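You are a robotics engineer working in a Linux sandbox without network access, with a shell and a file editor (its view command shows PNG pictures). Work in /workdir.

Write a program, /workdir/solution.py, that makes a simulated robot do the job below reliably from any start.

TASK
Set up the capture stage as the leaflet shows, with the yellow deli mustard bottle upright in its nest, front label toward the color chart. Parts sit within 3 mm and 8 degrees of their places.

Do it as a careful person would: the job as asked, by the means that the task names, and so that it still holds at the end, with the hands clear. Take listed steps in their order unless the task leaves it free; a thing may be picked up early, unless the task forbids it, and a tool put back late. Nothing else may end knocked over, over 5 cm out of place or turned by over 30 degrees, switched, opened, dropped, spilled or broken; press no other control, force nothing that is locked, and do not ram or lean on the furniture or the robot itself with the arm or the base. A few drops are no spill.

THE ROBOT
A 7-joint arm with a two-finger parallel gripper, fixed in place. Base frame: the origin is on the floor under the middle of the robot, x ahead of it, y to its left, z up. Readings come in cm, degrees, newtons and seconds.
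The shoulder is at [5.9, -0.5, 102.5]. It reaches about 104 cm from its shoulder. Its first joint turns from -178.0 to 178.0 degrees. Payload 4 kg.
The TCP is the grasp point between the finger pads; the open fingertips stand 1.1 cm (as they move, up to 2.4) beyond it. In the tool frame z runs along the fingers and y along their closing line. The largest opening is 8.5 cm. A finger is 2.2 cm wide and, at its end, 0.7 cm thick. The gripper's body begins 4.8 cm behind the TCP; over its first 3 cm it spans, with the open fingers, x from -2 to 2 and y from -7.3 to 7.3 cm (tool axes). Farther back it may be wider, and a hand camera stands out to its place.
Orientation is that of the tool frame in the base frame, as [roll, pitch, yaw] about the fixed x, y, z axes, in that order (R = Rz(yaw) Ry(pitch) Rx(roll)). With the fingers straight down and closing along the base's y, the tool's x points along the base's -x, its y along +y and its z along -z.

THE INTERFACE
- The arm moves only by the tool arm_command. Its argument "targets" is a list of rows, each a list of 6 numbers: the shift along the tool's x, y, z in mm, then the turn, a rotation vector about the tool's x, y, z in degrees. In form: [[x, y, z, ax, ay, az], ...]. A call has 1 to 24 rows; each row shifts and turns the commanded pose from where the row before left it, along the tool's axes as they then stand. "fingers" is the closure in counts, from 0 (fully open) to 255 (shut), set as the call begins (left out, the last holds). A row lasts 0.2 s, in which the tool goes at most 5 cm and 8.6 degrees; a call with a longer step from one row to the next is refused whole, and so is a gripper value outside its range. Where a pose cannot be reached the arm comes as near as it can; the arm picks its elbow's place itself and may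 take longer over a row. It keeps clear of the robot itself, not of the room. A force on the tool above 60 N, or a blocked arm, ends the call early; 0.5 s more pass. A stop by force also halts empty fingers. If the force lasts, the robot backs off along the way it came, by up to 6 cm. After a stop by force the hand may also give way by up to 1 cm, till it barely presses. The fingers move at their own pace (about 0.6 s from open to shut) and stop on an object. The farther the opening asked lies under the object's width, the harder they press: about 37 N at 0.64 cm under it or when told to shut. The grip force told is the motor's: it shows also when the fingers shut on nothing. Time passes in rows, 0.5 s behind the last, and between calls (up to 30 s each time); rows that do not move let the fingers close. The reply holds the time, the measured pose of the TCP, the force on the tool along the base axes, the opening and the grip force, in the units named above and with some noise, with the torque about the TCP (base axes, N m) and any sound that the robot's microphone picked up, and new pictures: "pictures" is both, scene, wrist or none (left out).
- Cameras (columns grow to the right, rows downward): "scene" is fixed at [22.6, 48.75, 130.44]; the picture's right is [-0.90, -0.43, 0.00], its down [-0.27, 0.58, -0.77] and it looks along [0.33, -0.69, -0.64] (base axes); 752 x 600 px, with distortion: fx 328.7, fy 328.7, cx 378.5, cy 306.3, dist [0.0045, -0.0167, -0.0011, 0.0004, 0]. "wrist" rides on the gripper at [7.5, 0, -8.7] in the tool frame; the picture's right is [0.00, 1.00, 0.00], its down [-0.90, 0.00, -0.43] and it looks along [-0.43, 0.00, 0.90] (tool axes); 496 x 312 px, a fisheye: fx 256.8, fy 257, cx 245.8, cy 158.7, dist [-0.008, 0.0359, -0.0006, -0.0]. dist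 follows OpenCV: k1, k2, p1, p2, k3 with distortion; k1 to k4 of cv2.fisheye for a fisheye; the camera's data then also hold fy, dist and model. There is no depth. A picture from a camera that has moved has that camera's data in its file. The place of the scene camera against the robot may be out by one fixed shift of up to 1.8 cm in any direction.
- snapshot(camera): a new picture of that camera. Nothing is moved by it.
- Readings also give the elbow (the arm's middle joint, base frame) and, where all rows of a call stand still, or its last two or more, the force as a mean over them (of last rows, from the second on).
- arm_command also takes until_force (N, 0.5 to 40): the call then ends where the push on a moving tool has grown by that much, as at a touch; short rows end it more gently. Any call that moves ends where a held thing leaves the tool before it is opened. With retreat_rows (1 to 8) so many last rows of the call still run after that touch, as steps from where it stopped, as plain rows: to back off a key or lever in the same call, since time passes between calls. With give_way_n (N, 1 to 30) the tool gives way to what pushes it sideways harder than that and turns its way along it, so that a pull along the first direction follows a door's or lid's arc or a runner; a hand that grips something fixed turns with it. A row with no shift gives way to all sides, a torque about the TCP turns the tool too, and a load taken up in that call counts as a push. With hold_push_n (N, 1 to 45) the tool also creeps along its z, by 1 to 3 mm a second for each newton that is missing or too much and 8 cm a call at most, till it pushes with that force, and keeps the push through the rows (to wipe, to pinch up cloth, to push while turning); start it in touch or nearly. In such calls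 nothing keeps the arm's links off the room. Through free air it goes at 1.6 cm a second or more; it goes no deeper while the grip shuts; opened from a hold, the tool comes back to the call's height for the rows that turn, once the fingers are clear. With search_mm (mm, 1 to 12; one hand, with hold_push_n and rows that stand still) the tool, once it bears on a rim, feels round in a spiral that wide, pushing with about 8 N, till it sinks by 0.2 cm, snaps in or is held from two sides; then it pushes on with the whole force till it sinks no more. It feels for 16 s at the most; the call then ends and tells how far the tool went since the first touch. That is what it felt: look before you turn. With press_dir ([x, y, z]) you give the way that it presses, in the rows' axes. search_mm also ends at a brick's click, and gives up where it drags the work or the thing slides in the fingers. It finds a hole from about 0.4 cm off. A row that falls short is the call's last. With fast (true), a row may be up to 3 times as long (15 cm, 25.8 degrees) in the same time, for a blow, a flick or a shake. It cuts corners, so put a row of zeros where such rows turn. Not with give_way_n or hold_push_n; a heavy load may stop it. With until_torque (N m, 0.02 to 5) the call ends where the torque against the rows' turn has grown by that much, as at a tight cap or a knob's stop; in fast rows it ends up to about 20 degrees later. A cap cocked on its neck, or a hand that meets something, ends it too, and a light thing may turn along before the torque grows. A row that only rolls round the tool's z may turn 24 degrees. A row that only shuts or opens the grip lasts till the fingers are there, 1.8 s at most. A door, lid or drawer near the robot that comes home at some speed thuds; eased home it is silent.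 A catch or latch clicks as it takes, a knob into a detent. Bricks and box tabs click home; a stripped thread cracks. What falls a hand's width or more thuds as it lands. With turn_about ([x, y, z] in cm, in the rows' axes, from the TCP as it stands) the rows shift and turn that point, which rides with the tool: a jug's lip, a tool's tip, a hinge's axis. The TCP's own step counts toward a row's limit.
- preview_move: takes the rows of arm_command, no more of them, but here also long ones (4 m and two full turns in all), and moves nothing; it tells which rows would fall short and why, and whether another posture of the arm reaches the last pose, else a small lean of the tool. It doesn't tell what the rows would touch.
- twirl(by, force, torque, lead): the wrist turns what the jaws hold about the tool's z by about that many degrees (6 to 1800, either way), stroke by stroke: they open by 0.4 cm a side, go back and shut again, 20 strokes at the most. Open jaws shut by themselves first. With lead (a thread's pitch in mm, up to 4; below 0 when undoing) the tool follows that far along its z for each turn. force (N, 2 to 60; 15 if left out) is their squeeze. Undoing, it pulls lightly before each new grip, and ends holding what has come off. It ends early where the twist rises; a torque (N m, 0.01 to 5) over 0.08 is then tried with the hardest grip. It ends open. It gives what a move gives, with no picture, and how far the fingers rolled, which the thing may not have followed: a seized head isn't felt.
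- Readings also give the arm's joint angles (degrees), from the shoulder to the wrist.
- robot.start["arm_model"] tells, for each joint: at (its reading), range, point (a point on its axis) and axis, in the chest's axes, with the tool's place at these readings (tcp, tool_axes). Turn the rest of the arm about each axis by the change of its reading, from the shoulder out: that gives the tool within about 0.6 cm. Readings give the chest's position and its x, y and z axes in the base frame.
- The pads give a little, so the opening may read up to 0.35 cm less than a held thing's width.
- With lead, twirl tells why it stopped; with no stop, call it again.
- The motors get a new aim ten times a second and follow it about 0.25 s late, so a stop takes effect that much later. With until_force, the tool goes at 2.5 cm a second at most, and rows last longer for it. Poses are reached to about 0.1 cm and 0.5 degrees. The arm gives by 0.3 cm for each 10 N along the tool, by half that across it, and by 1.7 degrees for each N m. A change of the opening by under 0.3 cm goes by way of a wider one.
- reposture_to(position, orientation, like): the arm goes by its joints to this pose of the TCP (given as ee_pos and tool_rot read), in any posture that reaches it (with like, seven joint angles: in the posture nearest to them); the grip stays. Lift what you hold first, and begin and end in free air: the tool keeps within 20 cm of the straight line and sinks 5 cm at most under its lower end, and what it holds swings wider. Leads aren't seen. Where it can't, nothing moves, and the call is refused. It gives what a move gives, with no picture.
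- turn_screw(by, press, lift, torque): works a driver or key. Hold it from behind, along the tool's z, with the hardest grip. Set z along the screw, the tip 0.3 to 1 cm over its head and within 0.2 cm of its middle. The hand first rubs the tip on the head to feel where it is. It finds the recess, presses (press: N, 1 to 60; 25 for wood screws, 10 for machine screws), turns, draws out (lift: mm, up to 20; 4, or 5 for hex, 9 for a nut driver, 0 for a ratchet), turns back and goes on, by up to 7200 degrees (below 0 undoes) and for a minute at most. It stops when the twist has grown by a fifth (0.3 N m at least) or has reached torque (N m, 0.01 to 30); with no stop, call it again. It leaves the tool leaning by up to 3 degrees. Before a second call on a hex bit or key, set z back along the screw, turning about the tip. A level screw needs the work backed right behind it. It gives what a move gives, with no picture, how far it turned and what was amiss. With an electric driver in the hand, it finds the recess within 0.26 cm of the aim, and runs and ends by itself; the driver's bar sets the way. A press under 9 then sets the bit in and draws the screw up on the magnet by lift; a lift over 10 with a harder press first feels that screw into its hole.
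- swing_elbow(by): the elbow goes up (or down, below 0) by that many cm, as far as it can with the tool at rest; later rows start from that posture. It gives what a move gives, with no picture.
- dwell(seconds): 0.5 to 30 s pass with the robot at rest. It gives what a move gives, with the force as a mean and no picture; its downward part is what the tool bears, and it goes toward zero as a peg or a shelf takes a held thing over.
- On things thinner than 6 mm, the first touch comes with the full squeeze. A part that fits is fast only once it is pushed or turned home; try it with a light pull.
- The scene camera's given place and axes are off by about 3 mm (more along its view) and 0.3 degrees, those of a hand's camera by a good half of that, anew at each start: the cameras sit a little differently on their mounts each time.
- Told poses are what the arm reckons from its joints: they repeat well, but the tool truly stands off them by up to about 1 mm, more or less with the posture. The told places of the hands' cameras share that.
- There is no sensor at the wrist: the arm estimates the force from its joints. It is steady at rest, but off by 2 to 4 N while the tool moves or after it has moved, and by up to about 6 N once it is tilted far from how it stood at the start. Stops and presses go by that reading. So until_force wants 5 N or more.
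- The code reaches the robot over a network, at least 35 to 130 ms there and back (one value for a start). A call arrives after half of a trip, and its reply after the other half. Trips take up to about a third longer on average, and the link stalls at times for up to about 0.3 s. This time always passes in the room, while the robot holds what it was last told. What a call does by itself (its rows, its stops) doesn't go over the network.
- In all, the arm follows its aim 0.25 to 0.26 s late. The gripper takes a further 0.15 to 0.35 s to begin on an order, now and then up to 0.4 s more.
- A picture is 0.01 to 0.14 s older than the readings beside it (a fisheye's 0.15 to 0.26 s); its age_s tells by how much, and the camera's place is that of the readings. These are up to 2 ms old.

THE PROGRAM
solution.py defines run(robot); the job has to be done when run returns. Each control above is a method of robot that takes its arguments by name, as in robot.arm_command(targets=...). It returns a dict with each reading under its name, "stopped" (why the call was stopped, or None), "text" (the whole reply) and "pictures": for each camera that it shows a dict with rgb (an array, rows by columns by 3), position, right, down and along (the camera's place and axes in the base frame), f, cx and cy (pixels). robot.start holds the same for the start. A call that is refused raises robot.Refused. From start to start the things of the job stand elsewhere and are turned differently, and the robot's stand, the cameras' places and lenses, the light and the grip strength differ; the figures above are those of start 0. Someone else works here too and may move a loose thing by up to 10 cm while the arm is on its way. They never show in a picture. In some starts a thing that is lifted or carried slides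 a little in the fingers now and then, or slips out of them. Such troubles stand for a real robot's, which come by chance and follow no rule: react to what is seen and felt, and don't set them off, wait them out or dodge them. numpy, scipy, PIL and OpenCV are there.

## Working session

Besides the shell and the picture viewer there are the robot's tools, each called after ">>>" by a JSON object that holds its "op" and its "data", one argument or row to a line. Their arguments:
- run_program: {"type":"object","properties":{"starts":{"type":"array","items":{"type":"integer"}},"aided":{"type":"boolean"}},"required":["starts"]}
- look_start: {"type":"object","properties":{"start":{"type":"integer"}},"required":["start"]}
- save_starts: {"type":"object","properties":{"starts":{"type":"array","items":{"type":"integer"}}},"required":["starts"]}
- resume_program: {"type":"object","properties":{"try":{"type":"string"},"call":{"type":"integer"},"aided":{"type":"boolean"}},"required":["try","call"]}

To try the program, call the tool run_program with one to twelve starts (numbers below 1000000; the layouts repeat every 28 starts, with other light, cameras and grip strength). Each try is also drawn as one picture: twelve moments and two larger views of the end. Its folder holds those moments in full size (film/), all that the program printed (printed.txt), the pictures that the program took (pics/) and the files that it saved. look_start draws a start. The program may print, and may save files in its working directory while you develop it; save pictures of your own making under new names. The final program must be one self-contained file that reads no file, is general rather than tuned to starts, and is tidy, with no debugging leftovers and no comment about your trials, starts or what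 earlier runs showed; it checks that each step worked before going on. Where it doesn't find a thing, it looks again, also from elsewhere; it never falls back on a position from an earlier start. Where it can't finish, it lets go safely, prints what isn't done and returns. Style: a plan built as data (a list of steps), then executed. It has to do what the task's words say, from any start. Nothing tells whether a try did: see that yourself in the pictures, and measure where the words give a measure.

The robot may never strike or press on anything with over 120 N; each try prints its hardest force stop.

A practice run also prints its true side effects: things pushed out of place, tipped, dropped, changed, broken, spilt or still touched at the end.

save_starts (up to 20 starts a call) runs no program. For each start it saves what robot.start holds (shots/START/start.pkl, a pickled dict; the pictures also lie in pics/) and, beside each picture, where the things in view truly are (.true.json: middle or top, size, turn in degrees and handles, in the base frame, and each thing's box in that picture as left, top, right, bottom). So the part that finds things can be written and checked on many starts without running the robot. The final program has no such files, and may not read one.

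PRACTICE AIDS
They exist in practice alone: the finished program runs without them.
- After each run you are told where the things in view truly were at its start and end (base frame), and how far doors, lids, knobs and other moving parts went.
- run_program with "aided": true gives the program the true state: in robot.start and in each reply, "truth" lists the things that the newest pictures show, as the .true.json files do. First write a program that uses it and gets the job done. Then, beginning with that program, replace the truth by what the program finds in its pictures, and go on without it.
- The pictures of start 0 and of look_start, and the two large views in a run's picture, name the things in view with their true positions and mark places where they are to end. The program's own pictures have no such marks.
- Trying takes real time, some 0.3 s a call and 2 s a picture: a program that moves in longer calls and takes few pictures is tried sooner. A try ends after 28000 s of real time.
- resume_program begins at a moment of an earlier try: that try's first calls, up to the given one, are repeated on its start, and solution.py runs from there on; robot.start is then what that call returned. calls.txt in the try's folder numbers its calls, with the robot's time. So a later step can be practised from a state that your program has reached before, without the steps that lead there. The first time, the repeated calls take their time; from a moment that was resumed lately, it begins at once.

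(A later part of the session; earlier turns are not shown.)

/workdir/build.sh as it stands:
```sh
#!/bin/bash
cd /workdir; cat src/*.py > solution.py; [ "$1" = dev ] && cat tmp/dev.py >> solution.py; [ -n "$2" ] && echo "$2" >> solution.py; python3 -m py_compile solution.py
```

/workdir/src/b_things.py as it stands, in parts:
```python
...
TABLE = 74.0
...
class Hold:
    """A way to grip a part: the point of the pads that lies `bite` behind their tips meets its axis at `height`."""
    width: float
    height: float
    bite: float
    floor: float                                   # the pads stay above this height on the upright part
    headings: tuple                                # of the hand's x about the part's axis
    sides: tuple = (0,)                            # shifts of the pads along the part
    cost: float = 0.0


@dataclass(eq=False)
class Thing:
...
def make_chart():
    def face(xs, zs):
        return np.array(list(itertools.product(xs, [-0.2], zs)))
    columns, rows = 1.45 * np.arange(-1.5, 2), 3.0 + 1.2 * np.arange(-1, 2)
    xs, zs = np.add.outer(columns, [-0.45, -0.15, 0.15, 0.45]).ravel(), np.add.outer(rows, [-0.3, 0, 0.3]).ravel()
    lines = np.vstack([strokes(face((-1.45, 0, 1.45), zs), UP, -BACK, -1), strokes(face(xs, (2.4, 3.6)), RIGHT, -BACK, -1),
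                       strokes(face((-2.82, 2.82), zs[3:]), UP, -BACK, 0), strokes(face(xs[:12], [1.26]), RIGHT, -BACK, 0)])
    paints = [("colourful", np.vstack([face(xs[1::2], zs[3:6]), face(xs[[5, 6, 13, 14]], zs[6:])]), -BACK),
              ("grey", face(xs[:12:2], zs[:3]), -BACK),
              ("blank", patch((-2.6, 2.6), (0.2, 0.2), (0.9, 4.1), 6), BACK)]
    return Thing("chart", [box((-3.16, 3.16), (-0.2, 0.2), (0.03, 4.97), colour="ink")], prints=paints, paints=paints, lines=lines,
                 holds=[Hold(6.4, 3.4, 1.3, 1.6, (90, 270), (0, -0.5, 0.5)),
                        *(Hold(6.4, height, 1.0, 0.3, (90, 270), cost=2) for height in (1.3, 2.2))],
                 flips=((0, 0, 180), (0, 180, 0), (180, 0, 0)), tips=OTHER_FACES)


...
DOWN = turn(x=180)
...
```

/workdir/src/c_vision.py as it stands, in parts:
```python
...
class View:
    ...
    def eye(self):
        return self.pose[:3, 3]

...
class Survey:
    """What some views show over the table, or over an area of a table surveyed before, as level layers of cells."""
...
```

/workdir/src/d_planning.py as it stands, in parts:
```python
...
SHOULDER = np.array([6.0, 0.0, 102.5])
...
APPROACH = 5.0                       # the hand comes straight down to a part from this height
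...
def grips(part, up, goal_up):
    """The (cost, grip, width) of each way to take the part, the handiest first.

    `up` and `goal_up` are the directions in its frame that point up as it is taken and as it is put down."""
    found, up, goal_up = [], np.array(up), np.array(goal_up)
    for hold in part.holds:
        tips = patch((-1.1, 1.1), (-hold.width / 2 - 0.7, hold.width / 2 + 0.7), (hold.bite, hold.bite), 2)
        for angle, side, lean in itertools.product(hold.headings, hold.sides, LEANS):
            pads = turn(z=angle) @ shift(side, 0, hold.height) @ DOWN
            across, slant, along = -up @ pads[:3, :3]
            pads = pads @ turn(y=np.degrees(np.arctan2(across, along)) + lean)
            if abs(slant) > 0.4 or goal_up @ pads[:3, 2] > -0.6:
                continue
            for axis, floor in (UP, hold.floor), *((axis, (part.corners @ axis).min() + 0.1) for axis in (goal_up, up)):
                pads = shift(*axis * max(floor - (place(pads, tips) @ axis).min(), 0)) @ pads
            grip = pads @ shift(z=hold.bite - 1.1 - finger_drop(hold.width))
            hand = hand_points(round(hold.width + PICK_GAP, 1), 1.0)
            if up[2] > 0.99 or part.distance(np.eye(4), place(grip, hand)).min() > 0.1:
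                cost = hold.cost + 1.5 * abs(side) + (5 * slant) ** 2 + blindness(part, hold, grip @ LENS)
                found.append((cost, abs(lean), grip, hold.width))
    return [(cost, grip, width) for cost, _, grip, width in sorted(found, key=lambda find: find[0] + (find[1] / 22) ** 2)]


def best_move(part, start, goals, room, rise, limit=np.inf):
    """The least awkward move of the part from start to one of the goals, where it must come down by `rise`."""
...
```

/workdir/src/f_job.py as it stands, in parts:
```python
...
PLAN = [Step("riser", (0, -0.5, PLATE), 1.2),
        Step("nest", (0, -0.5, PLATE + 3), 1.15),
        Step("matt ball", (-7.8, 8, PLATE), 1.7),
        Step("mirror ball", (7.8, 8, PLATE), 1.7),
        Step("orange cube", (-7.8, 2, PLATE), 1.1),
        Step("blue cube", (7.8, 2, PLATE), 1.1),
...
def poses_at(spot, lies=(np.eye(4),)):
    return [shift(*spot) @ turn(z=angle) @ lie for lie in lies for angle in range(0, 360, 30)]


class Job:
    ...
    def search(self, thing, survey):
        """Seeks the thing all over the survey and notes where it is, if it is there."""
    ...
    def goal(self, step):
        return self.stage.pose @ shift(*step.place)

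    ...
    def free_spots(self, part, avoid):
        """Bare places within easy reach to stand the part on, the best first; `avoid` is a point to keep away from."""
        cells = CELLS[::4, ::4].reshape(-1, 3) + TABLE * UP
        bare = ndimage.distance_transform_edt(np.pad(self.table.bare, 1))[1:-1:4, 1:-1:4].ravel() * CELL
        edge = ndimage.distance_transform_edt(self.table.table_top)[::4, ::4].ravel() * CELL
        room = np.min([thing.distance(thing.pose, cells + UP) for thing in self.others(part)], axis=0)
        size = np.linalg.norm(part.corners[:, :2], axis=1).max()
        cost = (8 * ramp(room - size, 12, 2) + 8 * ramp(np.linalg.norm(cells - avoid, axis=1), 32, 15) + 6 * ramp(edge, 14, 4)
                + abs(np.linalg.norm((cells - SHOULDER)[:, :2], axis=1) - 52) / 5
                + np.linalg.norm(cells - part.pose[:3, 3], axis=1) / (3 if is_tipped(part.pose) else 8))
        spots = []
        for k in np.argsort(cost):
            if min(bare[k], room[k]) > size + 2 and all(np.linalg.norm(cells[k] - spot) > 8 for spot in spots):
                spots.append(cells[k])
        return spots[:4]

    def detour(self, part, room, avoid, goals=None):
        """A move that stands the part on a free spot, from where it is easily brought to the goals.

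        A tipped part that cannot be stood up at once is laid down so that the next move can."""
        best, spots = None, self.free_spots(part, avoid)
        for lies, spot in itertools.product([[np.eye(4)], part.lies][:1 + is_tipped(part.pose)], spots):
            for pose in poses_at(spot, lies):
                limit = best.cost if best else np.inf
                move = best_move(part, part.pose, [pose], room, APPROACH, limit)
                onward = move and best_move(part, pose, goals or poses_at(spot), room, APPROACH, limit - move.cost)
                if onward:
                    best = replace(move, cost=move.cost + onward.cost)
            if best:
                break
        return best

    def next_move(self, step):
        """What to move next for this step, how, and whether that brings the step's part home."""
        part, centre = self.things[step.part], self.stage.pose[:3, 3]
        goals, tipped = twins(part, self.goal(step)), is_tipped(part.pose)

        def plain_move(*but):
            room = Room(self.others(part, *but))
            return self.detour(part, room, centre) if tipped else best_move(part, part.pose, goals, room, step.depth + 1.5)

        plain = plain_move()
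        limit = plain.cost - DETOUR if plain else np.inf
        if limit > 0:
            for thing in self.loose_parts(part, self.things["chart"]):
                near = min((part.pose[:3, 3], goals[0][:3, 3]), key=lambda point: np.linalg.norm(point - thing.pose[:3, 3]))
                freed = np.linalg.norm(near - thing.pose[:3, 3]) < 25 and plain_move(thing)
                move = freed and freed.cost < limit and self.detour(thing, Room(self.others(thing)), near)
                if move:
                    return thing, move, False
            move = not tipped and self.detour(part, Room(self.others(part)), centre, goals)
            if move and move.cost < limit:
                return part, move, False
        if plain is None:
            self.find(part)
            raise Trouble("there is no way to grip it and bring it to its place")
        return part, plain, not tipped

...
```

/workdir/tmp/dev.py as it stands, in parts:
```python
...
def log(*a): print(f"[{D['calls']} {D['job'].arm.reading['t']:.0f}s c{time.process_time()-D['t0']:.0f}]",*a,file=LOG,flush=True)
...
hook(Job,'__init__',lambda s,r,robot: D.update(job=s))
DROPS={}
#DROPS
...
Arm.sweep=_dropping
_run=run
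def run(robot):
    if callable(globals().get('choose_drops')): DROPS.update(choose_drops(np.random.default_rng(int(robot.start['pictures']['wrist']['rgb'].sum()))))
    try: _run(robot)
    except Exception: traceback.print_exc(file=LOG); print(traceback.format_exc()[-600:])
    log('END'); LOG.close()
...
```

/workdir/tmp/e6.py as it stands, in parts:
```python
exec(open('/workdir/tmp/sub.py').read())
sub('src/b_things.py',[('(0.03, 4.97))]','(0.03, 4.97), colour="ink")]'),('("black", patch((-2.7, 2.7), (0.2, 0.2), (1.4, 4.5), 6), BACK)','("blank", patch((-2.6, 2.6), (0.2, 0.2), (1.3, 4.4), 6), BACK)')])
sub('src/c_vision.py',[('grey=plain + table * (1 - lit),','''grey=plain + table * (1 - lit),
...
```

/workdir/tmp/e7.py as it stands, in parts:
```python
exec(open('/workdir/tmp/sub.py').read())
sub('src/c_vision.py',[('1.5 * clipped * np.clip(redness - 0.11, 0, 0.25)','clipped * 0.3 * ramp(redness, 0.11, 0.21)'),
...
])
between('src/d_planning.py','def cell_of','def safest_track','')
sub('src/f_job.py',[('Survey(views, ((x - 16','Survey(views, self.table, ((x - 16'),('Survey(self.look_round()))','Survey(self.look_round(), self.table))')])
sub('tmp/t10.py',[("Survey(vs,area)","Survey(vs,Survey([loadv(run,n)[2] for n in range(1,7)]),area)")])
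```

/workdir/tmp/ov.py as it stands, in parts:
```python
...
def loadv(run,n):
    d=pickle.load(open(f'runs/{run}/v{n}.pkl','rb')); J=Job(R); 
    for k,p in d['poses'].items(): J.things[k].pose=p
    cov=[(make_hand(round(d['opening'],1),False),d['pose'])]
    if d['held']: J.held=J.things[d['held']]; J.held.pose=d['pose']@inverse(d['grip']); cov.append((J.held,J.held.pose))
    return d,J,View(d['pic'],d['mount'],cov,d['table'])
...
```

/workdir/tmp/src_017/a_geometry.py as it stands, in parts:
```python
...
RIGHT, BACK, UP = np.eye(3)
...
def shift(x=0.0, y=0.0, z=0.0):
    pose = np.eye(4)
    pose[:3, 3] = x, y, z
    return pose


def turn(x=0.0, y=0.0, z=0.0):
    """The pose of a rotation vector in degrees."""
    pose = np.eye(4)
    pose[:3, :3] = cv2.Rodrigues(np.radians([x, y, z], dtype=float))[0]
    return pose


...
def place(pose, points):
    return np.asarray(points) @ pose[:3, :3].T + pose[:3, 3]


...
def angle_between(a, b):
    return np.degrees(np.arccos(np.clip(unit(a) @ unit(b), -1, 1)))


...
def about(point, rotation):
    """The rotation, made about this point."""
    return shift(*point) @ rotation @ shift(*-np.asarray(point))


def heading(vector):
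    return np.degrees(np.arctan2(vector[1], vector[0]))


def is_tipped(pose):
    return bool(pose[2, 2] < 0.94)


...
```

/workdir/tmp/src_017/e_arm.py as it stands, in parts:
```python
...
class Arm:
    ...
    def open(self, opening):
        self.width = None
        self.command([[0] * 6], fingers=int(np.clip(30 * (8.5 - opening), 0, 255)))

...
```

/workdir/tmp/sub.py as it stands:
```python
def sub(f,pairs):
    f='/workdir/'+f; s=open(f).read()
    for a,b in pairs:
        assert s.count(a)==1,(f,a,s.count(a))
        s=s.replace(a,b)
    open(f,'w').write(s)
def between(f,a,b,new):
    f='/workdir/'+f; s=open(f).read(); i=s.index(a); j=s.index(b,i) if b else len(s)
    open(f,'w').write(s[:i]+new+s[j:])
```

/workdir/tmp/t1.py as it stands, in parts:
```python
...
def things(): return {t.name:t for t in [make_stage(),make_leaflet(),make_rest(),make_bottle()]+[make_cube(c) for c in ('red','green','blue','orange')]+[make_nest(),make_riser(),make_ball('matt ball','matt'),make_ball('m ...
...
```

```bash
cd /workdir && python3 - <<'E'
s=open('tmp/dev.py').read()
a=s.index('DROPS={}'); b=s.index('_run=run')
s=s[:a]+s[b:]
s=s.replace("    if callable(globals().get('choose_drops')): DROPS.update(choose_drops(np.random.default_rng(int(robot.start['pictures']['wrist']['rgb'].sum()))))\n","")
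open('tmp/dev.py','w').write(s)
E
./build.sh dev; cat tmp/ov.py | head -30; cat tmp/base.py; cat tmp/sum.py; cat tmp/t17.py; time python3 tmp/t18.py 018_start10 1 chart
```

```text
exec(open('tmp/base.py').read())
import sys
class R: start=None; Refused=KeyError
def loadv(run,n):
    d=pickle.load(open(f'runs/{run}/v{n}.pkl','rb')); J=Job(R); 
    for k,p in d['poses'].items(): J.things[k].pose=p
    cov=[(make_hand(round(d['opening'],1),False),d['pose'])]
    if d['held']: J.held=J.things[d['held']]; J.held.pose=d['pose']@inverse(d['grip']); cov.append((J.held,J.held.pose))
    return d,J,View(d['pic'],d['mount'],cov,d['table'])
if __name__=='__main__':
    ims=[]
    for a in sys.argv[2:]:
        n,name=(a+':').split(':')[:2]; d,J,v=loadv(sys.argv[1],n)
        im=v.lens['rgb'][:,:,::-1].copy()
        if not name: ims.append(cv2.copyMakeBorder(cv2.resize(im,(400,252)),74,74,0,0,0)); cv2.putText(ims[-1],a,(5,20),0,.6,(0,255,255),1); continue
        t=[x for k,x in J.things.items() if k.startswith(name)][0]; oth=J.others(t)
        P,G,off,w=v.marks(t,t.pose,2.5,oth); uv=v.pixels(P); al=v.pixels(place(t.pose,t.corners)); c=(al.min(0)+al.max(0))/2; size=max(np.ptp(al,axis=0).max()*1.3,110); sc=400/size
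        M=np.array([[sc,0,200-c[0]*sc],[0,sc,200-c[1]*sc]]); im=cv2.warpAffine(im,M,(400,400),flags=cv2.INTER_CUBIC)
        for p,o,ww in zip((uv-c)*sc+200,off,w): cv2.circle(im,tuple(p.round().astype(int)),1,(0,200,0) if ww>.25 and abs(o)<1.3 else (0,0,255),-1)
        e=np.mean(np.minimum(2*w,1)*ramp(abs(off),2,.7)); cols={k:np.mean(v.shows(t,t.pose,k,*s,oth)).round(2) for k,s in skin(t).items()}
        cv2.putText(im,f'{a} e{e:.2f} '+' '.join(f'{k} {x:.2f}' for k,x in cols.items()),(5,20),0,.5,(0,255,255),1); ims.append(im)
    cols=min(4,len(ims))
    while len(ims)%cols: ims.append(ims[0]*0)
    cv2.imwrite('tmp/a.png',np.vstack([np.hstack(ims[i:i+cols]) for i in range(0,len(ims),cols)]))
import pickle,glob,time
for f in sorted(glob.glob('src/*.py')): exec(compile(open(f).read(),f,'exec'))
NAMES={'capture stage':'stage','riser block':'riser','bottle nest':'nest','deli mustard bottle':'bottle','color chart':'chart','matt reference ball':'matt ball','mirror reference ball':'mirror ball','plywood parts rest':'parts rest','small marker board':'marker board','capture stage leaflet':'leaflet',**{f'{c} marker cube':f'{c} cube' for c in ('red','green','blue','orange')}}
def tpose(t): return shift(*t['centre'][:2],t['foot_top_z'][0])@turn(z=t['yaw'])
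GOOD=(0,5,8,9,11,13,14,17,21,22)
def ld(s,n,run='011'): return pickle.load(open(f'runs/{run}_start{s}/{n}.pkl','rb'))
import sys,re,glob,numpy as np
num=r'\[\s*(-?[\d.]+)\s+(-?[\d.]+)\s+(-?[\d.]+)\s*\]'
for f in sorted(glob.glob(f'runs/{sys.argv[1]}_start*/log.txt'),key=lambda f:int(f.split('start')[1].split('/')[0])):
    L=open(f).read().split('\n'); last={}; ev=[]; held=None; g0=None; lastexc=''
    for l in L:
        c=re.match(r"\[(\d+) ",l); c=c.group(1) if c else ''
        m=re.search(r'\] (search|confirm) (.+?) (True|False) '+num,l)
        if m:
            p=np.array(m.groups()[3:],float); n=m.group(2)
            if m.group(3)=='False': ev.append(f'{c}:lost {n}')
            elif n in last and np.linalg.norm(p-last[n])>1: ev.append(f'{c}:moved {n} {np.linalg.norm(p-last[n]):.0f}')
            last[n]=p
        if re.search(r'search .* False False',l): ev.append(f'{c}:NOTFOUND '+l.split('search ')[1].split(' False')[0])
        m=re.search(r'MOVE (.+?) (True|False) cost ([\d.]+)',l)
        if m:
            held=m.group(1); g0=None
            if m.group(2)=='False': ev.append(f'{c}:aside {held}')
            if float(m.group(3))>12: ev.append(f'{c}:cost {held} {m.group(3)}')
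        m=re.search(r'grip (True|False).*in tool '+num,l)
        if m:
            p=np.array(m.groups()[1:],float); last.pop(held,None)
            if m.group(1)=='False': ev.append(f'{c}:NOGRIP {held}')
            if g0 is not None and np.linalg.norm(p-g0)>.25: ev.append(f'{c}:slid {held} {(p-g0).round(1)}')
            g0=p
        m=re.search(r'feel (True|False) '+num,l)
        if m and float(m.group(4))>.65: ev.append(f'{c}:blocked {held} {m.group(4)}')
        if 'SITS' in l and 'False' in l: ev.append(f'{c}:NOSIT {held}')
        if 'EXC' in l:
            e=re.search(r'EXC in (\w+) (\w+\(.*?\))',l); e=e.group(2)[:60] if e else l[:60]
            if e!=lastexc: ev.append(f'{c}:{held} {e}')
            lastexc=e
        if 'straighten' in l and int(c)>3: ev.append(f'{c}:straighten')
        if 'SOUND' in l: ev.append(f'{c}:'+l.split('SOUND')[1][:30])
        if 'Traceback' in l: ev.append('CRASH')
    print(f.split('/')[1],L[-2],'|','; '.join(ev))
exec(open('tmp/t16.py').read().split("for _ in range(5)")[0])
room=Room(J.others(t)); G=grips(t,tuple(t.pose[2,:3].round(2))); print(len(G),'grips; up',t.pose[2,:3])
for c,g,w in G:
    P=t.pose@g; s=spin_and_lean(P); k=room.cost(P,w+PICK_GAP,APPROACH)
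    if k<np.inf or len(sys.argv)>5: print(f'{c:.1f}',g[:3,3],f'spin {s[0]:.0f}',s[1],f'strain {strain(P):.1f} reach {np.linalg.norm(to_wrist(P)):.0f} clear {room.clearance(place(P,hand_points(round(w+PICK_GAP,1)))):.2f} cost {k:.1f}')
print(J.free_spots(t,J.stage.pose[:3,3]))
chart up [0. 1. 0.] [42.5 22.6] yaw -89  90°c6  0°c6  0°c2 2s
chart up [ 0. -1.  0.] [57.8 -1.2] yaw 101  90°c6  0°c5  0°c2 1s
chart up [-1.  0.  0.] [71.8 39.2] yaw 114 NO WAY 0s
chart up [1. 0. 0.] [57.2  9.9] yaw 143 NO WAY 0s
chart up [ 0.  0. -1.] [59.1  1.6] yaw -25  90°c14  0°c6  0°c3 2s
real	0m5.864s
user	0m6.691s
sys	0m0.107s
```

```bash
cd /workdir && for r in 016 017 018; do python3 tmp/sum.py $r | cut -c1-420; done; grep -h -B3 "slipped" runs/01[678]_start*/log.txt | cut -c1-200 | head -70
```

```text
016_start2 [283 460s c27] END | 58:slid nest [0.  0.  0.3]; 173:slid green cube [-0.1 -0.   0.4]; 237:straighten; 260:slid chart [-0.9  0.   0.6]; 269:NOSIT chart; 280:chart FellShort('the arm fell short of its pose')
016_start5 [554 1097s c58] END | 216:bottle Trouble('it slipped out of the grip'); 228:bottle FellShort('the arm fell short of its pose'); 233:aside bottle; 247:bottle Trouble('it slipped out of the grip'); 260:aside bottle; 276:slid bottle [0.6 0.1 0.2]; 278:blocked bottle 0.67; 284:straighten; 316:moved chart 15; 320:moved chart 5; 342:chart Trouble('there is no way to grip it and bring it to its plac; 344:straight
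016_start7 [485 874s c96] END | 15:NOTFOUND orange cube; 28:NOTFOUND orange cube; 145:moved orange cube 3; 147:lost orange cube; 154:moved orange cube 2; 154:aside orange cube; 159:moved orange cube 2; 199:slid blue cube [-0.2  0.   0.3]; 224:slid green cube [-0.9  0.  -0.2]; 226:slid green cube [ 0.8  0.  -1.3]; 226:green cube Trouble('it sits in the fingers so that it cannot be put the; 226:green cube Trouble('ther
017_start2 [548 1302s c353] END | 4:straighten; 16:NOTFOUND chart; 29:NOTFOUND chart; 48:slid riser [ 1.3  0.1 -0.6]; 55:blocked riser 0.69; 60:blocked riser 0.67; 65:blocked riser 0.68; 70:blocked riser 0.68; 75:blocked riser 0.66; 80:blocked riser 0.7; 85:blocked riser 0.66; 90:blocked riser 0.7; 97:blocked riser 0.68; 102:blocked riser 0.7; 109:blocked riser 0.69; 114:blocked riser 0.7; 119:blocked riser 0.68; 124
017_start7 [319 546s c48] END | 4:straighten; 104:mirror ball Trouble('it slipped out of the grip'); 226:slid red cube [0.1 0.  0.4]; 231:blocked red cube 1.37; 240:aside bottle
017_start8 [348 582s c59] END | 22:straighten; 89:aside mirror ball; 89:cost mirror ball 16.1; 102:mirror ball Trouble('it sits in the fingers so that it cannot be put the; 111:aside mirror ball; 111:cost mirror ball 16.5; 132:aside mirror ball; 200:aside blue cube; 329:blocked chart 1.11
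017_start13 [744 1496s c272] END | 15:NOTFOUND chart; 28:NOTFOUND chart; 47:slid riser [ 0.  -0.   0.3]; 70:slid nest [-0.   0.   0.4]; 73:blocked nest 0.76; 75:slid nest [-0.   0.   0.6]; 121:mirror ball Trouble('it slipped out of the grip'); 135:aside mirror ball; 191:mirror ball Trouble('there is no way to grip it and bring it to its plac; 193:aside orange cube; 193:cost orange cube 39.4; 231:slid orange cube [ 0.
017_start16 [497 880s c91] END | 15:NOTFOUND chart; 28:NOTFOUND chart; 107:lost mirror ball; 120:lost mirror ball; 133:lost mirror ball; 163:cost orange cube 19.5; 205:blocked blue cube 0.8; 210:blocked blue cube 0.78; 215:blocked blue cube 0.99; 220:blocked blue cube 1.28; 225:blocked blue cube 0.71; 230:blocked blue cube 0.72; 235:blocked blue cube 0.78; 240:blocked blue cube 0.95; 247:blocked blue cube 1.35; 252:b
017_start25 [668 1331s c261] END | 4:straighten; 16:NOTFOUND chart; 29:NOTFOUND chart; 46:riser Trouble('it slipped out of the grip'); 128:aside mirror ball; 150:aside mirror ball; 209:orange cube Trouble('it sits in the fingers so that it cannot be put the; 233:slid orange cube [-0.1 -0.   0.3]; 236:blocked orange cube 1.22; 241:blocked orange cube 1.25; 246:blocked orange cube 1.26; 251:blocked orange cube 1.31; 25
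018_start2 [546 1065s c103] END | 4:straighten; 176:slid green cube [2.  0.  1.7]; 236:lost chart; 244:lost chart; 282:chart Trouble('it slipped out of the grip'); 290:straighten; 315:chart Trouble('there is no way to grip it and bring it to its plac; 544:chart Trouble('chart: giving up')
018_start10 [352 609s c49] END | 80:slid matt ball [-0.3 -0.  -0.5]; 85:blocked matt ball 1.98; 113:blocked mirror ball 1.54; 115:slid mirror ball [ 0.2  0.  -0.4]; 139:orange cube Trouble('it slipped out of the grip'); 159:aside orange cube; 178:aside orange cube; 201:straighten; 242:slid blue cube [ 0.1 -0.   0.3]
018_start12 [269 486s c62] END | 137:straighten; 191:moved red cube 5
018_start15 [265 454s c29] END | 4:straighten; 231:straighten
018_start19 [277 470s c51] END | 23:straighten; 40:blocked riser 1.1; 220:straighten
018_start20 [265 443s c24] END | 
018_start23 [277 486s c50] END | 4:straighten; 49:moved nest 7; 117:NOSIT mirror ball; 121:NOSIT mirror ball
018_start25 [360 620s c46] END | 4:straighten; 35:slid riser [-0.1  0.   0.5]; 37:riser Trouble('it does not sit in the fingers as it should'); 39:slid riser [-1.2 -0.  -0.3]; 41:slid riser [-0.5  0.   0.3]; 92:moved nest 8; 92:nest Trouble('the fingers did not close on it as they should'); 137:aside mirror ball; 159:aside mirror ball; 228:straighten
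[215 350s c18] look 42 [68.72 33.78 93.99] J [ 11  56 -34  47  17  68  36] op 3.67
[215 350s c18]   grip True votes 1.00/81 in tool [-2.12  0.16  7.94] err [ 0.05 -0.02 -0.01] yaw -0.5 tilt 0.6/1
[215 350s c19]   way 19 top 100.5 swing -133 strain 0.2 roll 50->-90
[216 353s c19] EXC in command Trouble('it slipped out of the grip') t: 352.6 | ee_pos: [67.39, 28.14, 99.48] | tool_rot: [-179.4, -18.9, 21.5] | wrist_force: [-0.3, 0.5, 3.0] | torque: [-0.18, 0.0, 0.
--
[244 401s c21]   grip True votes 0.71/53 in tool [-3.59 -0.05 -4.75] err [ 1.15 -1.18  5.3 ] yaw 0.3 tilt 128.0/83
[244 401s c21] >> set_down 
[244 401s c21]   way 52 top 85.7 swing -75 strain 2.0 roll -84->-142
[247 410s c21] EXC in command Trouble('it slipped out of the grip') t: 410.4 | ee_pos: [44.0, -3.1, 79.79] | tool_rot: [-178.8, -60.7, -121.1] | wrist_force: [0.8, 0.3, 2.9] | torque: [-0.01, -0.05, 0
--
[297 545s c63] look 70 [54.31 24.74 79.19] J [ 20  51 -15  79  17  57  15] op 3.0
[297 545s c63]   grip True votes 0.94/99 in tool [-0.06  0.04  1.51] err [-0.06 -0.03 -0.01] yaw 0.3 tilt 0.2/0
[297 545s c63]   way 7 top 83.1 swing 34 strain 0.0 roll 25->67
[298 547s c63] EXC in command Trouble('it slipped out of the grip') t: 546.7 | ee_pos: [57.57, 15.15, 83.11] | tool_rot: [180.0, 5.2, 89.7] | wrist_force: [0.8, -0.7, 0.2] | torque: [0.07, 0.31, 0.05]
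--
[120 220s c38] look 30 [ 78.49 -22.09  84.92] J [-20  64 -24  42  34  64 135] op 3.74
[120 220s c38]   grip True votes 0.90/121 in tool [0.99 0.06 3.7 ] err [-0.01  0.12 -0.01] yaw 0.0 tilt 0.3/0
[120 220s c38]   way 26 top 87.3 swing 43 strain 0.2 roll 144->150
[121 223s c38] EXC in command Trouble('it slipped out of the grip') t: 222.6 | ee_pos: [77.01, -9.5, 84.3] | tool_rot: [179.7, 17.3, 175.3] | wrist_force: [-0.4, 0.3, 0.9] | torque: [0.0, 0.0, 0.08] |
--
[364 616s c60]   feel True [-0.02  0.04 -0.05] [ 0.24  0.15 -0.37] F [0.0, -1.1, -0.7]
[365 617s c60]   feel True [0.04 0.01 0.02] [0.24 0.15 0.13] F [1.0, -1.1, 1.1]
[367 620s c60]   closed 3.68 36.8
[368 622s c60] EXC in command Trouble('it slipped out of the grip') t: 622.3 | ee_pos: [58.76, 37.25, 94.05] | tool_rot: [179.9, 5.3, 166.4] | wrist_force: [0.3, -2.6, 5.6] | torque: [0.16, 0.25, 0.04
--
[45 117s c36] look 16 [ 45.63 -29.75  79.02] J [-17  46  32  96 -32  48 -86] op 4.6
[45 117s c36]   grip True votes 0.80/309 in tool [-0.07  0.04  0.71] err [0.07 0.12 0.01] yaw -0.6 tilt 0.1/0
[45 117s c36]   way 23 top 80.9 swing 54 strain 0.0 roll -113->-104
[46 123s c36] EXC in command Trouble('it slipped out of the grip') t: 122.8 | ee_pos: [61.12, 7.61, 80.95] | tool_rot: [-179.8, -0.1, -95.4] | wrist_force: [-0.4, -0.2, -1.1] | torque: [-0.11, -0.02, 
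--
[103 202s c34] look 22 [55.36 -9.47 84.9 ] J [   9   39   34   97  -32   50 -124] op 3.75
[103 202s c34]   grip True votes 0.92/96 in tool [0.2  0.03 3.98] err [ 0.08  0.22 -0.18] yaw 0.0 tilt 0.5/0
[103 202s c34]   way 12 top 87.5 swing 12 strain 0.0 roll -148->-148
[104 206s c34] EXC in command Trouble('it slipped out of the grip') t: 205.5 | ee_pos: [71.87, -2.12, 87.5] | tool_rot: [179.5, 5.1, -152.0] | wrist_force: [0.2, -0.1, -0.8] | torque: [-0.06, 0.05, -0
--
[138 244s c31] look 30 [47.45 25.13 79.14] J [ 33  42   3  98  -3  41 -31] op 4.26
[138 244s c31]   grip True votes 0.97/131 in tool [-0.02  0.01  1.45] err [-0.07  0.02 -0.01] yaw 0.7 tilt 0.3/0
[138 244s c31]   way 13 top 88.1 swing 42 strain 0.7 roll -34->11
[139 246s c31] EXC in command Trouble('it slipped out of the grip') t: 246.5 | ee_pos: [60.25, 32.82, 86.03] | tool_rot: [179.9, 0.2, 35.7] | wrist_force: [1.8, -1.0, -0.6] | torque: [-0.07, 0.51, -0.
--
[280 488s c49] look 60 [60.35 -6.68 81.01] J [  18   48   45   96  -51   48 -123] op 6.41
[280 488s c49]   grip True votes 0.95/226 in tool [-0.43  0.    1.56] err [0.03 0.01 0.05] yaw -0.0 tilt 0.1/0
[280 488s c49]   way 49 top 87.8 swing 351 strain 0.0 roll -160->157
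[282 499s c49] EXC in command Trouble('it slipped out of the grip') t: 499.3 | ee_pos: [51.44, 10.99, 87.92] | tool_rot: [-179.7, 10.1, 179.7] | wrist_force: [1.2, -0.5, 1.0] | torque: [0.08, -0.1, -0
```

```bash
cd /workdir && cat tmp/sub.py; python3 - <<'E'
exec(open('tmp/sub.py').read())
sub('src/b_things.py',[
("""    cost: float = 0.0

""","""    cost: float = 0.0
    tip: tuple = (0, 0, 0)                         # all this holds for the part as if it were turned so about its middle

"""),
("""                        *(Hold(6.4, height, 1.0, 0.3, (90, 270), cost=2) for height in (1.3, 2.2))],""",
"""                        *(Hold(6.4, height, 1.0, 0.3, (90, 270), cost=2) for height in (1.3, 2.2)),
                        *(Hold(5.0, height, 1.0, -np.inf, (90, 270), cost=3, tip=(0, 90, 0)) for height in (1, 2.5, 4))],"""),
])
sub('src/d_planning.py',[
("""            pads = turn(z=angle) @ shift(side, 0, hold.height) @ DOWN
""","""            pads = about(part.middle, turn(*hold.tip)) @ turn(z=angle) @ shift(side, 0, hold.height) @ DOWN
"""),
])
between('src/f_job.py','    def detour(','    def next_move(','''    def detour(self, part, room, avoid, goals=None):
        """A move that stands the part on a free spot, from where it is easily brought to the goals.

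        A tipped part that cannot be stood up at once is laid down so that the next move can, or else anyhow."""
        best, spots, upright = None, self.free_spots(part, avoid), [np.eye(4)]
        choices = [(upright, upright), (part.lies, upright), (part.lies, part.lies)]
        for (lies, next_lies), spot in itertools.product(choices if is_tipped(part.pose) else choices[:1], spots):
            for pose in poses_at(spot, lies):
                limit = best.cost if best else np.inf
                move = best_move(part, part.pose, [pose], room, APPROACH, limit)
                for aims in [goals] if goals else [poses_at(spot, [lie]) for lie in next_lies]:
                    onward = move and best_move(part, pose, aims, room, APPROACH, limit - move.cost)
                    if onward:
                        best, limit = replace(move, cost=move.cost + onward.cost), move.cost + onward.cost
            if best:
                break
        return best

''')
E
for s in 1 2; do python3 tmp/t18.py 018_start10 $s chart; done; python3 tmp/t18.py 018_start2 3 chart;  python3 tmp/t18.py 018_start23 3 chart; python3 tmp/t18.py 018_start12 3 chart
```

```text
def sub(f,pairs):
    f='/workdir/'+f; s=open(f).read()
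    for a,b in pairs:
        assert s.count(a)==1,(f,a,s.count(a))
        s=s.replace(a,b)
    open(f,'w').write(s)
def between(f,a,b,new):
    f='/workdir/'+f; s=open(f).read(); i=s.index(a); j=s.index(b,i) if b else len(s)
    open(f,'w').write(s[:i]+new+s[j:])
chart up [0. 1. 0.] [42.5 22.6] yaw -89  90°c6  0°c6  0°c2 2s
chart up [ 0. -1.  0.] [57.8 -1.2] yaw 101  90°c6  0°c5  0°c2 1s
chart up [-1.  0.  0.] [71.8 39.2] yaw 114 NO WAY 0s
chart up [1. 0. 0.] [57.2  9.9] yaw 143  90°c6  90°c14  0°c5  0°c3 4s
chart up [ 0.  0. -1.] [59.1  1.6] yaw -25  90°c14  0°c6  0°c3 2s
chart up [0. 1. 0.] [51.   6.2] yaw 54  0°c5  0°c3 1s
chart up [ 0. -1.  0.] [41.9 33.1] yaw 152  90°c6  0°c5  0°c2 2s
chart up [-1.  0.  0.] [44.2  3.4] yaw -114  90°c15  0°c6  0°c2 2s
chart up [1. 0. 0.] [51.  33.2] yaw 125  90°c22  90°c14  0°c5  0°c3 3s
chart up [ 0.  0. -1.] [57.8 10.9] yaw -142  90°c13  0°c6  0°c2 1s
chart up [0. 1. 0.] [45.6 12.8] yaw -96  90°c6  0°c6  0°c3 1s
chart up [ 0. -1.  0.] [73.8 22.8] yaw -174  90°c13  0°c5  0°c3 1s
chart up [-1.  0.  0.] [52.9 33.7] yaw -100  90°c19  0°c7  0°c4 3s
chart up [1. 0. 0.] [ 49.7 -12. ] yaw 154  90°c14  0°c6  0°c4 2s
chart up [ 0.  0. -1.] [70.7 -4. ] yaw -7  90°c11  0°c5  0°c4 3s
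chart up [0. 1. 0.] [49.2 11. ] yaw -96  90°c6  0°c6  0°c4 1s
chart up [ 0. -1.  0.] [58.1 -6.6] yaw 1  90°c6  0°c5  0°c4 2s
chart up [-1.  0.  0.] [56.6 31.9] yaw -100  90°c6  90°c6  90°c20  0°c12  0°c6 9s
chart up [1. 0. 0.] [ 53.3 -13.8] yaw 154  90°c14  0°c6  0°c5 2s
chart up [ 0.  0. -1.] [74.4 -5.8] yaw -7  180°c3  180°c6  180°c6  180°c6  180°c6  180°c6 6s
chart up [0. 1. 0.] [65.3 31.2] yaw -72  90°c17  0°c8  0°c4  0°c2 3s
chart up [ 0. -1.  0.] [67.6 18.6] yaw -127  90°c9  0°c8  0°c3 1s
chart up [-1.  0.  0.] [46.2  7.4] yaw 1  90°c15  0°c6  0°c3 2s
chart up [1. 0. 0.] [68.3 20.3] yaw 113  90°c8  90°c7  90°c7  90°c7  90°c7  90°c7 7s
chart up [ 0.  0. -1.] [68.3  9.7] yaw -10  90°c13  0°c7  0°c4  0°c2 4s
```

```bash
cd /workdir && cat > tmp/t19.py <<'E'
# debug: RUN name lie_index x y yaw
exec(open('tmp/ov.py').read().split("if __name__")[0])
import re
np.set_printoptions(suppress=True,precision=1,linewidth=200)
run,name=sys.argv[1:3]; li,x,y,yaw=map(float,sys.argv[3:7]); L=open(f'runs/{run}/log.txt').read(); table=Survey([loadv(run,k)[2] for k in range(1,7)])
n=re.search(r'MOVE '+name+r' True.*?look (\d+)',L,re.S).group(1); step=[s for s in PLAN if s.part==name][0]
d,J,v=loadv(run,n); J.table=table; J.seated={J.things[k] for k in d['seated']}; J.find=lambda p:None; t=J.things[name]; st=J.stage.pose[:3,3]
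for k,p in d['poses'].items(): print(k,p[:3,3],round(heading(p[:,0])))
P=t.lies[int(li)]; P=turn(z=yaw-heading(P[:3,0]))@P; m=place(P,t.middle); t.pose=shift(x-m[0],y-m[1],TABLE)@P
for _ in range(4):
    print('spots',J.free_spots(t,st)); p,m,final=J.next_move(step); print(p.name,f"{angle_between(m.goal[:3,2],UP):.0f}°c{m.cost:.0f}",m.goal[:3,3],heading(m.goal[:3,0])); p.pose=m.goal
    if final: break
E
python3 tmp/t19.py 018_start23 chart 4 74.4 -5.8 -7
```

```text
stage [63.7  9.1 74. ] -93
leaflet [91.6  8.4 74. ] -91
marker board [71.3 34.7 74. ] 85
parts rest [ 66.6 -19.1  74. ] 90
bottle [63.2  9.1 80. ] -93
chart [ 66.5 -13.1  74.9] -91
red cube [56.2 17.2 75.4] -93
green cube [55.5  1.7 75.4] -93
blue cube [65.3  1.2 75.4] -93
orange cube [66.  16.8 75.4] -93
nest [63.2  9.1 78.4] -93
riser [63.2  9.1 75.4] -93
matt ball [72.  16.5 75.4] -93
mirror ball [71.3  0.9 75.4] -93
spots [array([ 80., -18.,  74.]), array([ 84., -26.,  74.]), array([ 78., -10.,  74.]), array([ 86., -34.,  74.])]
chart 180°c3 [ 80. -18.  79.] -90.00000000000001
spots [array([ 86., -28.,  74.]), array([ 80., -18.,  74.]), array([ 78., -26.,  74.]), array([ 84., -36.,  74.])]
chart 180°c6 [ 86. -28.  79.] -120.00000000000001
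spots [array([ 86., -28.,  74.]), array([ 88., -36.,  74.]), array([ 80., -22.,  74.]), array([ 80., -34.,  74.])]
chart 180°c6 [ 86. -28.  79.] -120.00000000000001
spots [array([ 86., -28.,  74.]), array([ 88., -36.,  74.]), array([ 80., -22.,  74.]), array([ 80., -34.,  74.])]
chart 180°c6 [ 86. -28.  79.] -120.00000000000001
```

```bash
cd /workdir && python3 - <<'E'
exec(open('tmp/sub.py').read())
between('src/f_job.py','    def detour(','    def next_move(','''    def detour(self, part, room, avoid, goals=None):
        """A move that stands the part on a free spot, from where it is easily brought to the goals.

        A tipped part that cannot be stood up at once is laid down so that the next move can, or can at least tip it."""
        best, spots, upright = None, self.free_spots(part, avoid), [np.eye(4)]
        choices = [(upright, upright), (part.lies, upright), (part.lies, part.lies)]
        for (lies, next_lies), spot in itertools.product(choices if is_tipped(part.pose) else choices[:1], spots):
            for pose, lie in itertools.product(poses_at(spot, lies), next_lies):
                if lies is upright or abs(lie[2] @ pose[2] - lie[2, 3] * pose[2, 3]) < 0.5:
                    limit = best.cost if best else np.inf
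                    move = best_move(part, part.pose, [pose], room, APPROACH, limit)
                    onward = move and best_move(part, pose, goals or poses_at(spot, [lie]), room, APPROACH, limit - move.cost)
                    if onward:
                        best = replace(move, cost=move.cost + onward.cost)
            if best:
                break
        return best

''')
sub('src/f_job.py',[("abs(lie[2] @ pose[2] - lie[2, 3] * pose[2, 3]) < 0.5","abs(lie[2, :3] @ pose[2, :3]) < 0.5")])
E
python3 tmp/t18.py 018_start23 3 chart; python3 tmp/t18.py 018_start12 3 chart; python3 tmp/t18.py 018_start12 4 nest riser
```

```text
chart up [0. 1. 0.] [49.2 11. ] yaw -96  90°c6  0°c6  0°c4 1s
chart up [ 0. -1.  0.] [58.1 -6.6] yaw 1  90°c6  0°c5  0°c4 1s
chart up [-1.  0.  0.] [56.6 31.9] yaw -100  90°c12  90°c17  0°c7  0°c4 7s
chart up [1. 0. 0.] [ 53.3 -13.8] yaw 154  90°c14  0°c6  0°c5 2s
chart up [ 0.  0. -1.] [74.4 -5.8] yaw -7  180°c9  180°c9  180°c9  180°c9  180°c9  180°c9 5s
chart up [0. 1. 0.] [65.3 31.2] yaw -72  90°c17  0°c8  0°c4  0°c2 3s
chart up [ 0. -1.  0.] [67.6 18.6] yaw -127  90°c9  0°c8  0°c3 1s
chart up [-1.  0.  0.] [46.2  7.4] yaw 1  90°c15  0°c6  0°c3 2s
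chart up [1. 0. 0.] [68.3 20.3] yaw 113  90°c15  90°c18  0°c8  0°c4  0°c2 4s
chart up [ 0.  0. -1.] [68.3  9.7] yaw -10  90°c13  0°c7  0°c4  0°c2 2s
nest up [0. 1. 0.] [70.6 16. ] yaw -9 NO WAY 0s
nest up [ 0. -1.  0.] [70.7 33.6] yaw 136 NO WAY 0s
nest up [-1.  0.  0.] [72.9 15.1] yaw 48  90°c6  0°c5  0°c2 1s
nest up [1. 0. 0.] [68.7 18.5] yaw 81  0°c7  0°c4 0s
nest up [ 0.  0. -1.] [68. 31.] yaw -7  90°c15  0°c5  0°c2 1s
riser up [0. 1. 0.] [69.  37.8] yaw 175  90°c9  90°c9  90°c9  90°c8  90°c8  90°c8 2s
riser up [ 0. -1.  0.] [71.7 40.3] yaw -11  90°c9  90°c9  90°c9  90°c8  90°c8  90°c8 2s
riser up [-1.  0.  0.] [53.4 10.2] yaw -76  90°c5  0°c5  0°c0 1s
riser up [1. 0. 0.] [67.  19.5] yaw -167  90°c11  0°c8  0°c1 1s
riser up [ 0.  0. -1.] [72.3 12.6] yaw -62  90°c12  0°c8  0°c1 1s
```

```bash
cd /workdir && python3 tmp/t19.py 018_start12 riser 0 69 37.8 175 | tail -22
```

```text
stage [51.7 23.1 74. ] -86
leaflet [76.9 26.9 74. ] -92
marker board [57.1 48.  74. ] 87
parts rest [59.2 -1.8 74. ] 89
bottle [55.2 39.4 74.4] -167
chart [59.4  4.1 74.9] -96
red cube [44.  56.1 74. ] 79
green cube [44.4 43.7 74. ] 7
blue cube [46.5 63.3 74. ] 41
orange cube [42.3 50.  74. ] 83
nest [47.4  1.8 74. ] 118
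riser [73.2 -6.3 74. ] 17
matt ball [57.2 -3.3 74.9] 0
mirror ball [ 41.2 -13.4  74. ] 0
spots [array([72., 42., 74.]), array([70., 34., 74.]), array([78., 60., 74.]), array([72., 52., 74.])]
riser 90°c9 [71.  40.2 76.3] 150.0
spots [array([72., 44., 74.]), array([78., 60., 74.]), array([72., 54., 74.]), array([70., 34., 74.])]
riser 90°c9 [71.  42.2 76.3] 150.0
spots [array([72., 46., 74.]), array([78., 60., 74.]), array([62., 74., 74.]), array([70., 34., 74.])]
riser 90°c9 [71.  44.2 76.3] 150.0
spots [array([72., 48., 74.]), array([78., 60., 74.]), array([62., 74., 74.]), array([72., 74., 74.])]
riser 90°c8 [71.  46.2 76.3] 150.0
```

```bash
cd /workdir && python3 - <<'E'
exec(open('tmp/sub.py').read())
sub('src/f_job.py',[("+ abs(np.linalg.norm((cells - SHOULDER)[:, :2], axis=1) - 52) / 5","+ ((np.linalg.norm((cells - SHOULDER)[:, :2], axis=1) - 53) / 8) ** 2"),
("return spots[:4]","return spots[:8]")])
E
(python3 tmp/t18.py 018_start23 3 chart; python3 tmp/t18.py 018_start12 4 nest riser; python3 tmp/t18.py 018_start15 5 ) > tmp/o1.txt & (python3 tmp/t18.py 018_start19 6;  python3 tmp/t18.py 018_start20 7 chart riser nest) > tmp/o2.txt; wait; cat tmp/o1.txt tmp/o2.txt
```

```text
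chart up [0. 1. 0.] [49.2 11. ] yaw -96  90°c6  0°c6  0°c4 2s
chart up [ 0. -1.  0.] [58.1 -6.6] yaw 1  90°c6  0°c5  0°c4 2s
chart up [-1.  0.  0.] [56.6 31.9] yaw -100  90°c19  0°c6  0°c4 4s
chart up [1. 0. 0.] [ 53.3 -13.8] yaw 154  90°c14  0°c6  0°c5 2s
chart up [ 0.  0. -1.] [74.4 -5.8] yaw -7  90°c14  0°c5  0°c5 1s
nest up [0. 1. 0.] [70.6 16. ] yaw -9 NO WAY 0s
nest up [ 0. -1.  0.] [70.7 33.6] yaw 136 NO WAY 0s
nest up [-1.  0.  0.] [72.9 15.1] yaw 48  90°c6  0°c5  0°c2 1s
nest up [1. 0. 0.] [68.7 18.5] yaw 81  0°c5  0°c2 0s
nest up [ 0.  0. -1.] [68. 31.] yaw -7  90°c15  0°c5  0°c2 1s
riser up [0. 1. 0.] [69.  37.8] yaw 175  90°c8  0°c5  0°c0 1s
riser up [ 0. -1.  0.] [71.7 40.3] yaw -11  90°c17  0°c14  0°c0 2s
riser up [-1.  0.  0.] [53.4 10.2] yaw -76  90°c5  0°c5  0°c0 1s
riser up [1. 0. 0.] [67.  19.5] yaw -167  90°c6  0°c5  0°c0 1s
riser up [ 0.  0. -1.] [72.3 12.6] yaw -62  90°c10  0°c5  0°c0 1s
riser up [0. 1. 0.] [70.1 12.3] yaw 177  90°c9  0°c8  0°c0 1s
riser up [ 0. -1.  0.] [45.9 33.4] yaw 117  90°c9  0°c5  0°c0 1s
riser up [-1.  0.  0.] [70.  12.6] yaw -18  90°c10  0°c7  0°c0 1s
riser up [1. 0. 0.] [48.1 13.9] yaw -73  0°c6  0°c0 1s
riser up [ 0.  0. -1.] [70.5 12.4] yaw 19  90°c17  0°c8  0°c0 1s
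nest up [0. 1. 0.] [41.6  7.6] yaw -27 NO WAY 0s
nest up [ 0. -1.  0.] [49.4  5.2] yaw -21 NO WAY 0s
nest up [-1.  0.  0.] [43.3 43.9] yaw 123  0°c5  0°c2 0s
nest up [1. 0. 0.] [52.8 14.1] yaw -3  90°c6  0°c5  0°c2 1s
nest up [ 0.  0. -1.] [44.  29.4] yaw 141  90°c11  0°c5  0°c2 1s
matt ball up [-1.   0.   0.1] [76.3 34.7] yaw -19  83°c13  0°c7  0°c0 2s
matt ball up [-1.   0.   0.1] [39.1 27.1] yaw -142  83°c6  0°c5  0°c0 2s
matt ball up [-1.   0.   0.1] [45.2 20.1] yaw -96  0°c8  0°c0 1s
matt ball up [-1.   0.   0.1] [46.5 19. ] yaw -108  0°c13  0°c0 2s
orange cube up [0. 1. 0.] [49.3 46. ] yaw -149  0°c11  0°c9 3s
orange cube up [ 0. -1.  0.] [59.5 40.6] yaw 112  90°c12  0°c9  0°c19 9s
orange cube up [-1.  0.  0.] [59.3 41.9] yaw -75  90°c14  0°c10  0°c19 11s
orange cube up [1. 0. 0.] [76.  34.5] yaw -171 NO WAY 3s
orange cube up [ 0.  0. -1.] [42.6 43.6] yaw 88  90°c19  0°c10  0°c9 6s
bottle up [0. 1. 0.] [51.2 44.6] yaw 62  90°c6  0°c5  0°c1 2s
bottle up [ 0. -1.  0.] [53.2  3.3] yaw 2  0°c5  0°c1 1s
bottle up [0. 1. 0.] [40.5 19.1] yaw -38  90°c6  0°c5  0°c1 1s
bottle up [ 0. -1.  0.] [43.3 15.3] yaw -173  0°c6  0°c1 1s
bottle up [0. 1. 0.] [54.3  4.9] yaw 152  90°c7  0°c5  0°c1 1s
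bottle up [ 0. -1.  0.] [38.3 25.4] yaw 143  90°c6  0°c5  0°c1 1s
bottle up [0. 1. 0.] [45.1 44.7] yaw -65  90°c6  0°c5  0°c1 1s
bottle up [ 0. -1.  0.] [41.6 14.3] yaw 74  0°c9  0°c1 1s
chart up [0. 1. 0.] [76.1 39.6] yaw 29 NO WAY 1s
chart up [ 0. -1.  0.] [51.7 46.8] yaw 79  0°c8  0°c4 0s
chart up [-1.  0.  0.] [43.7 47.1] yaw 174  90°c13  90°c16  0°c9  0°c5  0°c1 6s
chart up [1. 0. 0.] [46.2 16.8] yaw -143  90°c17  0°c6  0°c3 1s
chart up [ 0.  0. -1.] [71.  39.2] yaw -165 NO WAY 1s
riser up [0. 1. 0.] [70.3  0.1] yaw -166  0°c6  0°c0 0s
riser up [ 0. -1.  0.] [71.9  9.6] yaw -38  90°c6  0°c6  0°c0 1s
riser up [-1.  0.  0.] [69.5 21.6] yaw 163  0°c8  0°c0 0s
riser up [1. 0. 0.] [76.2 -0.5] yaw -168  90°c8  0°c7  0°c0 1s
riser up [ 0.  0. -1.] [70.7 -3.6] yaw -37  180°c5  90°c10  0°c5  0°c0 3s
nest up [0. 1. 0.] [ 51.7 -12. ] yaw -46 NO WAY 0s
nest up [ 0. -1.  0.] [50.7 -5.9] yaw 93 NO WAY 0s
nest up [-1.  0.  0.] [73.9 -6.3] yaw -78  90°c5  0°c5  0°c2 1s
nest up [1. 0. 0.] [72.4  6.8] yaw -111  90°c5  0°c5  0°c2 1s
nest up [ 0.  0. -1.] [73.9 14. ] yaw -94  90°c16  0°c5  0°c2 1s
matt ball up [-1.   0.   0.1] [71.5 16.6] yaw -29  83°c7  0°c6  0°c0 3s
matt ball up [-1.   0.   0.1] [49.1 -6.9] yaw -37  0°c6  0°c0 1s
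matt ball up [-1.   0.   0.1] [73.3  5.2] yaw -89  0°c7  0°c0 2s
matt ball up [-1.   0.   0.1] [47.2 -6.7] yaw -50  0°c5  0°c0 1s
orange cube up [0. 1. 0.] [49.  30.2] yaw -70  90°c15  0°c12  0°c11 21s
orange cube up [ 0. -1.  0.] [43.2 30.5] yaw -5  0°c15  0°c11 11s
orange cube up [-1.  0.  0.] [74.4  6.1] yaw 75  90°c12  0°c8  0°c9 6s
orange cube up [1. 0. 0.] [55.6 -2.8] yaw 103  90°c9  0°c5  0°c9 3s
orange cube up [ 0.  0. -1.] [45.1 27.2] yaw 127 red cube 0°c0  90°c16  0°c10  0°c12 14s
bottle up [0. 1. 0.] [39.6 33. ] yaw -162  0°c6  0°c2 1s
bottle up [ 0. -1.  0.] [73.4 -6.5] yaw -25  90°c19  0°c6  0°c1 1s
bottle up [0. 1. 0.] [43.5 -3.2] yaw -88  90°c6  0°c6  0°c1 1s
bottle up [ 0. -1.  0.] [73.5 -2.6] yaw -5  0°c8  0°c1 1s
bottle up [0. 1. 0.] [46.1 -6.6] yaw 171  0°c7  0°c1 1s
bottle up [ 0. -1.  0.] [34.1 21.4] yaw 60  0°c6  0°c1 1s
bottle up [0. 1. 0.] [33.7 23.5] yaw -76  90°c7  0°c7  0°c3 1s
bottle up [ 0. -1.  0.] [35.6 20.4] yaw 80  0°c8  0°c1 1s
chart up [0. 1. 0.] [70.4 -8.6] yaw 158  90°c6  0°c5  0°c3 1s
chart up [ 0. -1.  0.] [53.8 -5.6] yaw 115  90°c6  0°c5  0°c3 1s
chart up [-1.  0.  0.] [45.7 27. ] yaw -165  90°c16  0°c8  0°c6 1s
chart up [1. 0. 0.] [71.3 14. ] yaw -158  90°c15  90°c15  0°c6  0°c4 7s
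chart up [ 0.  0. -1.] [71.  -0.9] yaw -79  180°c8  90°c11  0°c5  0°c4 2s
chart up [0. 1. 0.] [ 46.4 -12.5] yaw -81  90°c6  0°c5  0°c4 1s
chart up [ 0. -1.  0.] [48.5  9.5] yaw 100  90°c6  0°c5  0°c4 1s
chart up [-1.  0.  0.] [49.1  6.5] yaw 4  90°c17  0°c9  0°c4 1s
chart up [1. 0. 0.] [64.3 -7.3] yaw -165  90°c19  0°c7  0°c5  0°c3 3s
chart up [ 0.  0. -1.] [47.5 -7.5] yaw 64  90°c13  0°c5  0°c4 1s
riser up [0. 1. 0.] [49.6 28.5] yaw -154  0°c7  0°c0 0s
riser up [ 0. -1.  0.] [56.2 19.9] yaw -17  90°c13  0°c6  0°c1 2s
riser up [-1.  0.  0.] [55.5 31.8] yaw 168  0°c9  0°c0 0s
riser up [1. 0. 0.] [ 47.6 -11.5] yaw 113 NO WAY 1s
riser up [ 0.  0. -1.] [ 59.9 -21.4] yaw 158  90°c11  0°c6  0°c0 2s
nest up [0. 1. 0.] [51.6 19.1] yaw 12 NO WAY 0s
nest up [ 0. -1.  0.] [66.6 -6.8] yaw 170 NO WAY 0s
nest up [-1.  0.  0.] [50.2  7.6] yaw -119  90°c8  0°c6  0°c3 0s
nest up [1. 0. 0.] [45.5 21.2] yaw -46  0°c7  0°c3 0s
nest up [ 0.  0. -1.] [ 48.1 -15.2] yaw -24  180°c7  180°c6  180°c6  180°c6  180°c6  180°c6 3s
```

```bash
cd /workdir && rm -rf tmp/src_019 && cp -r src tmp/src_019 && ./build.sh dev
```

```text
(no output)
```

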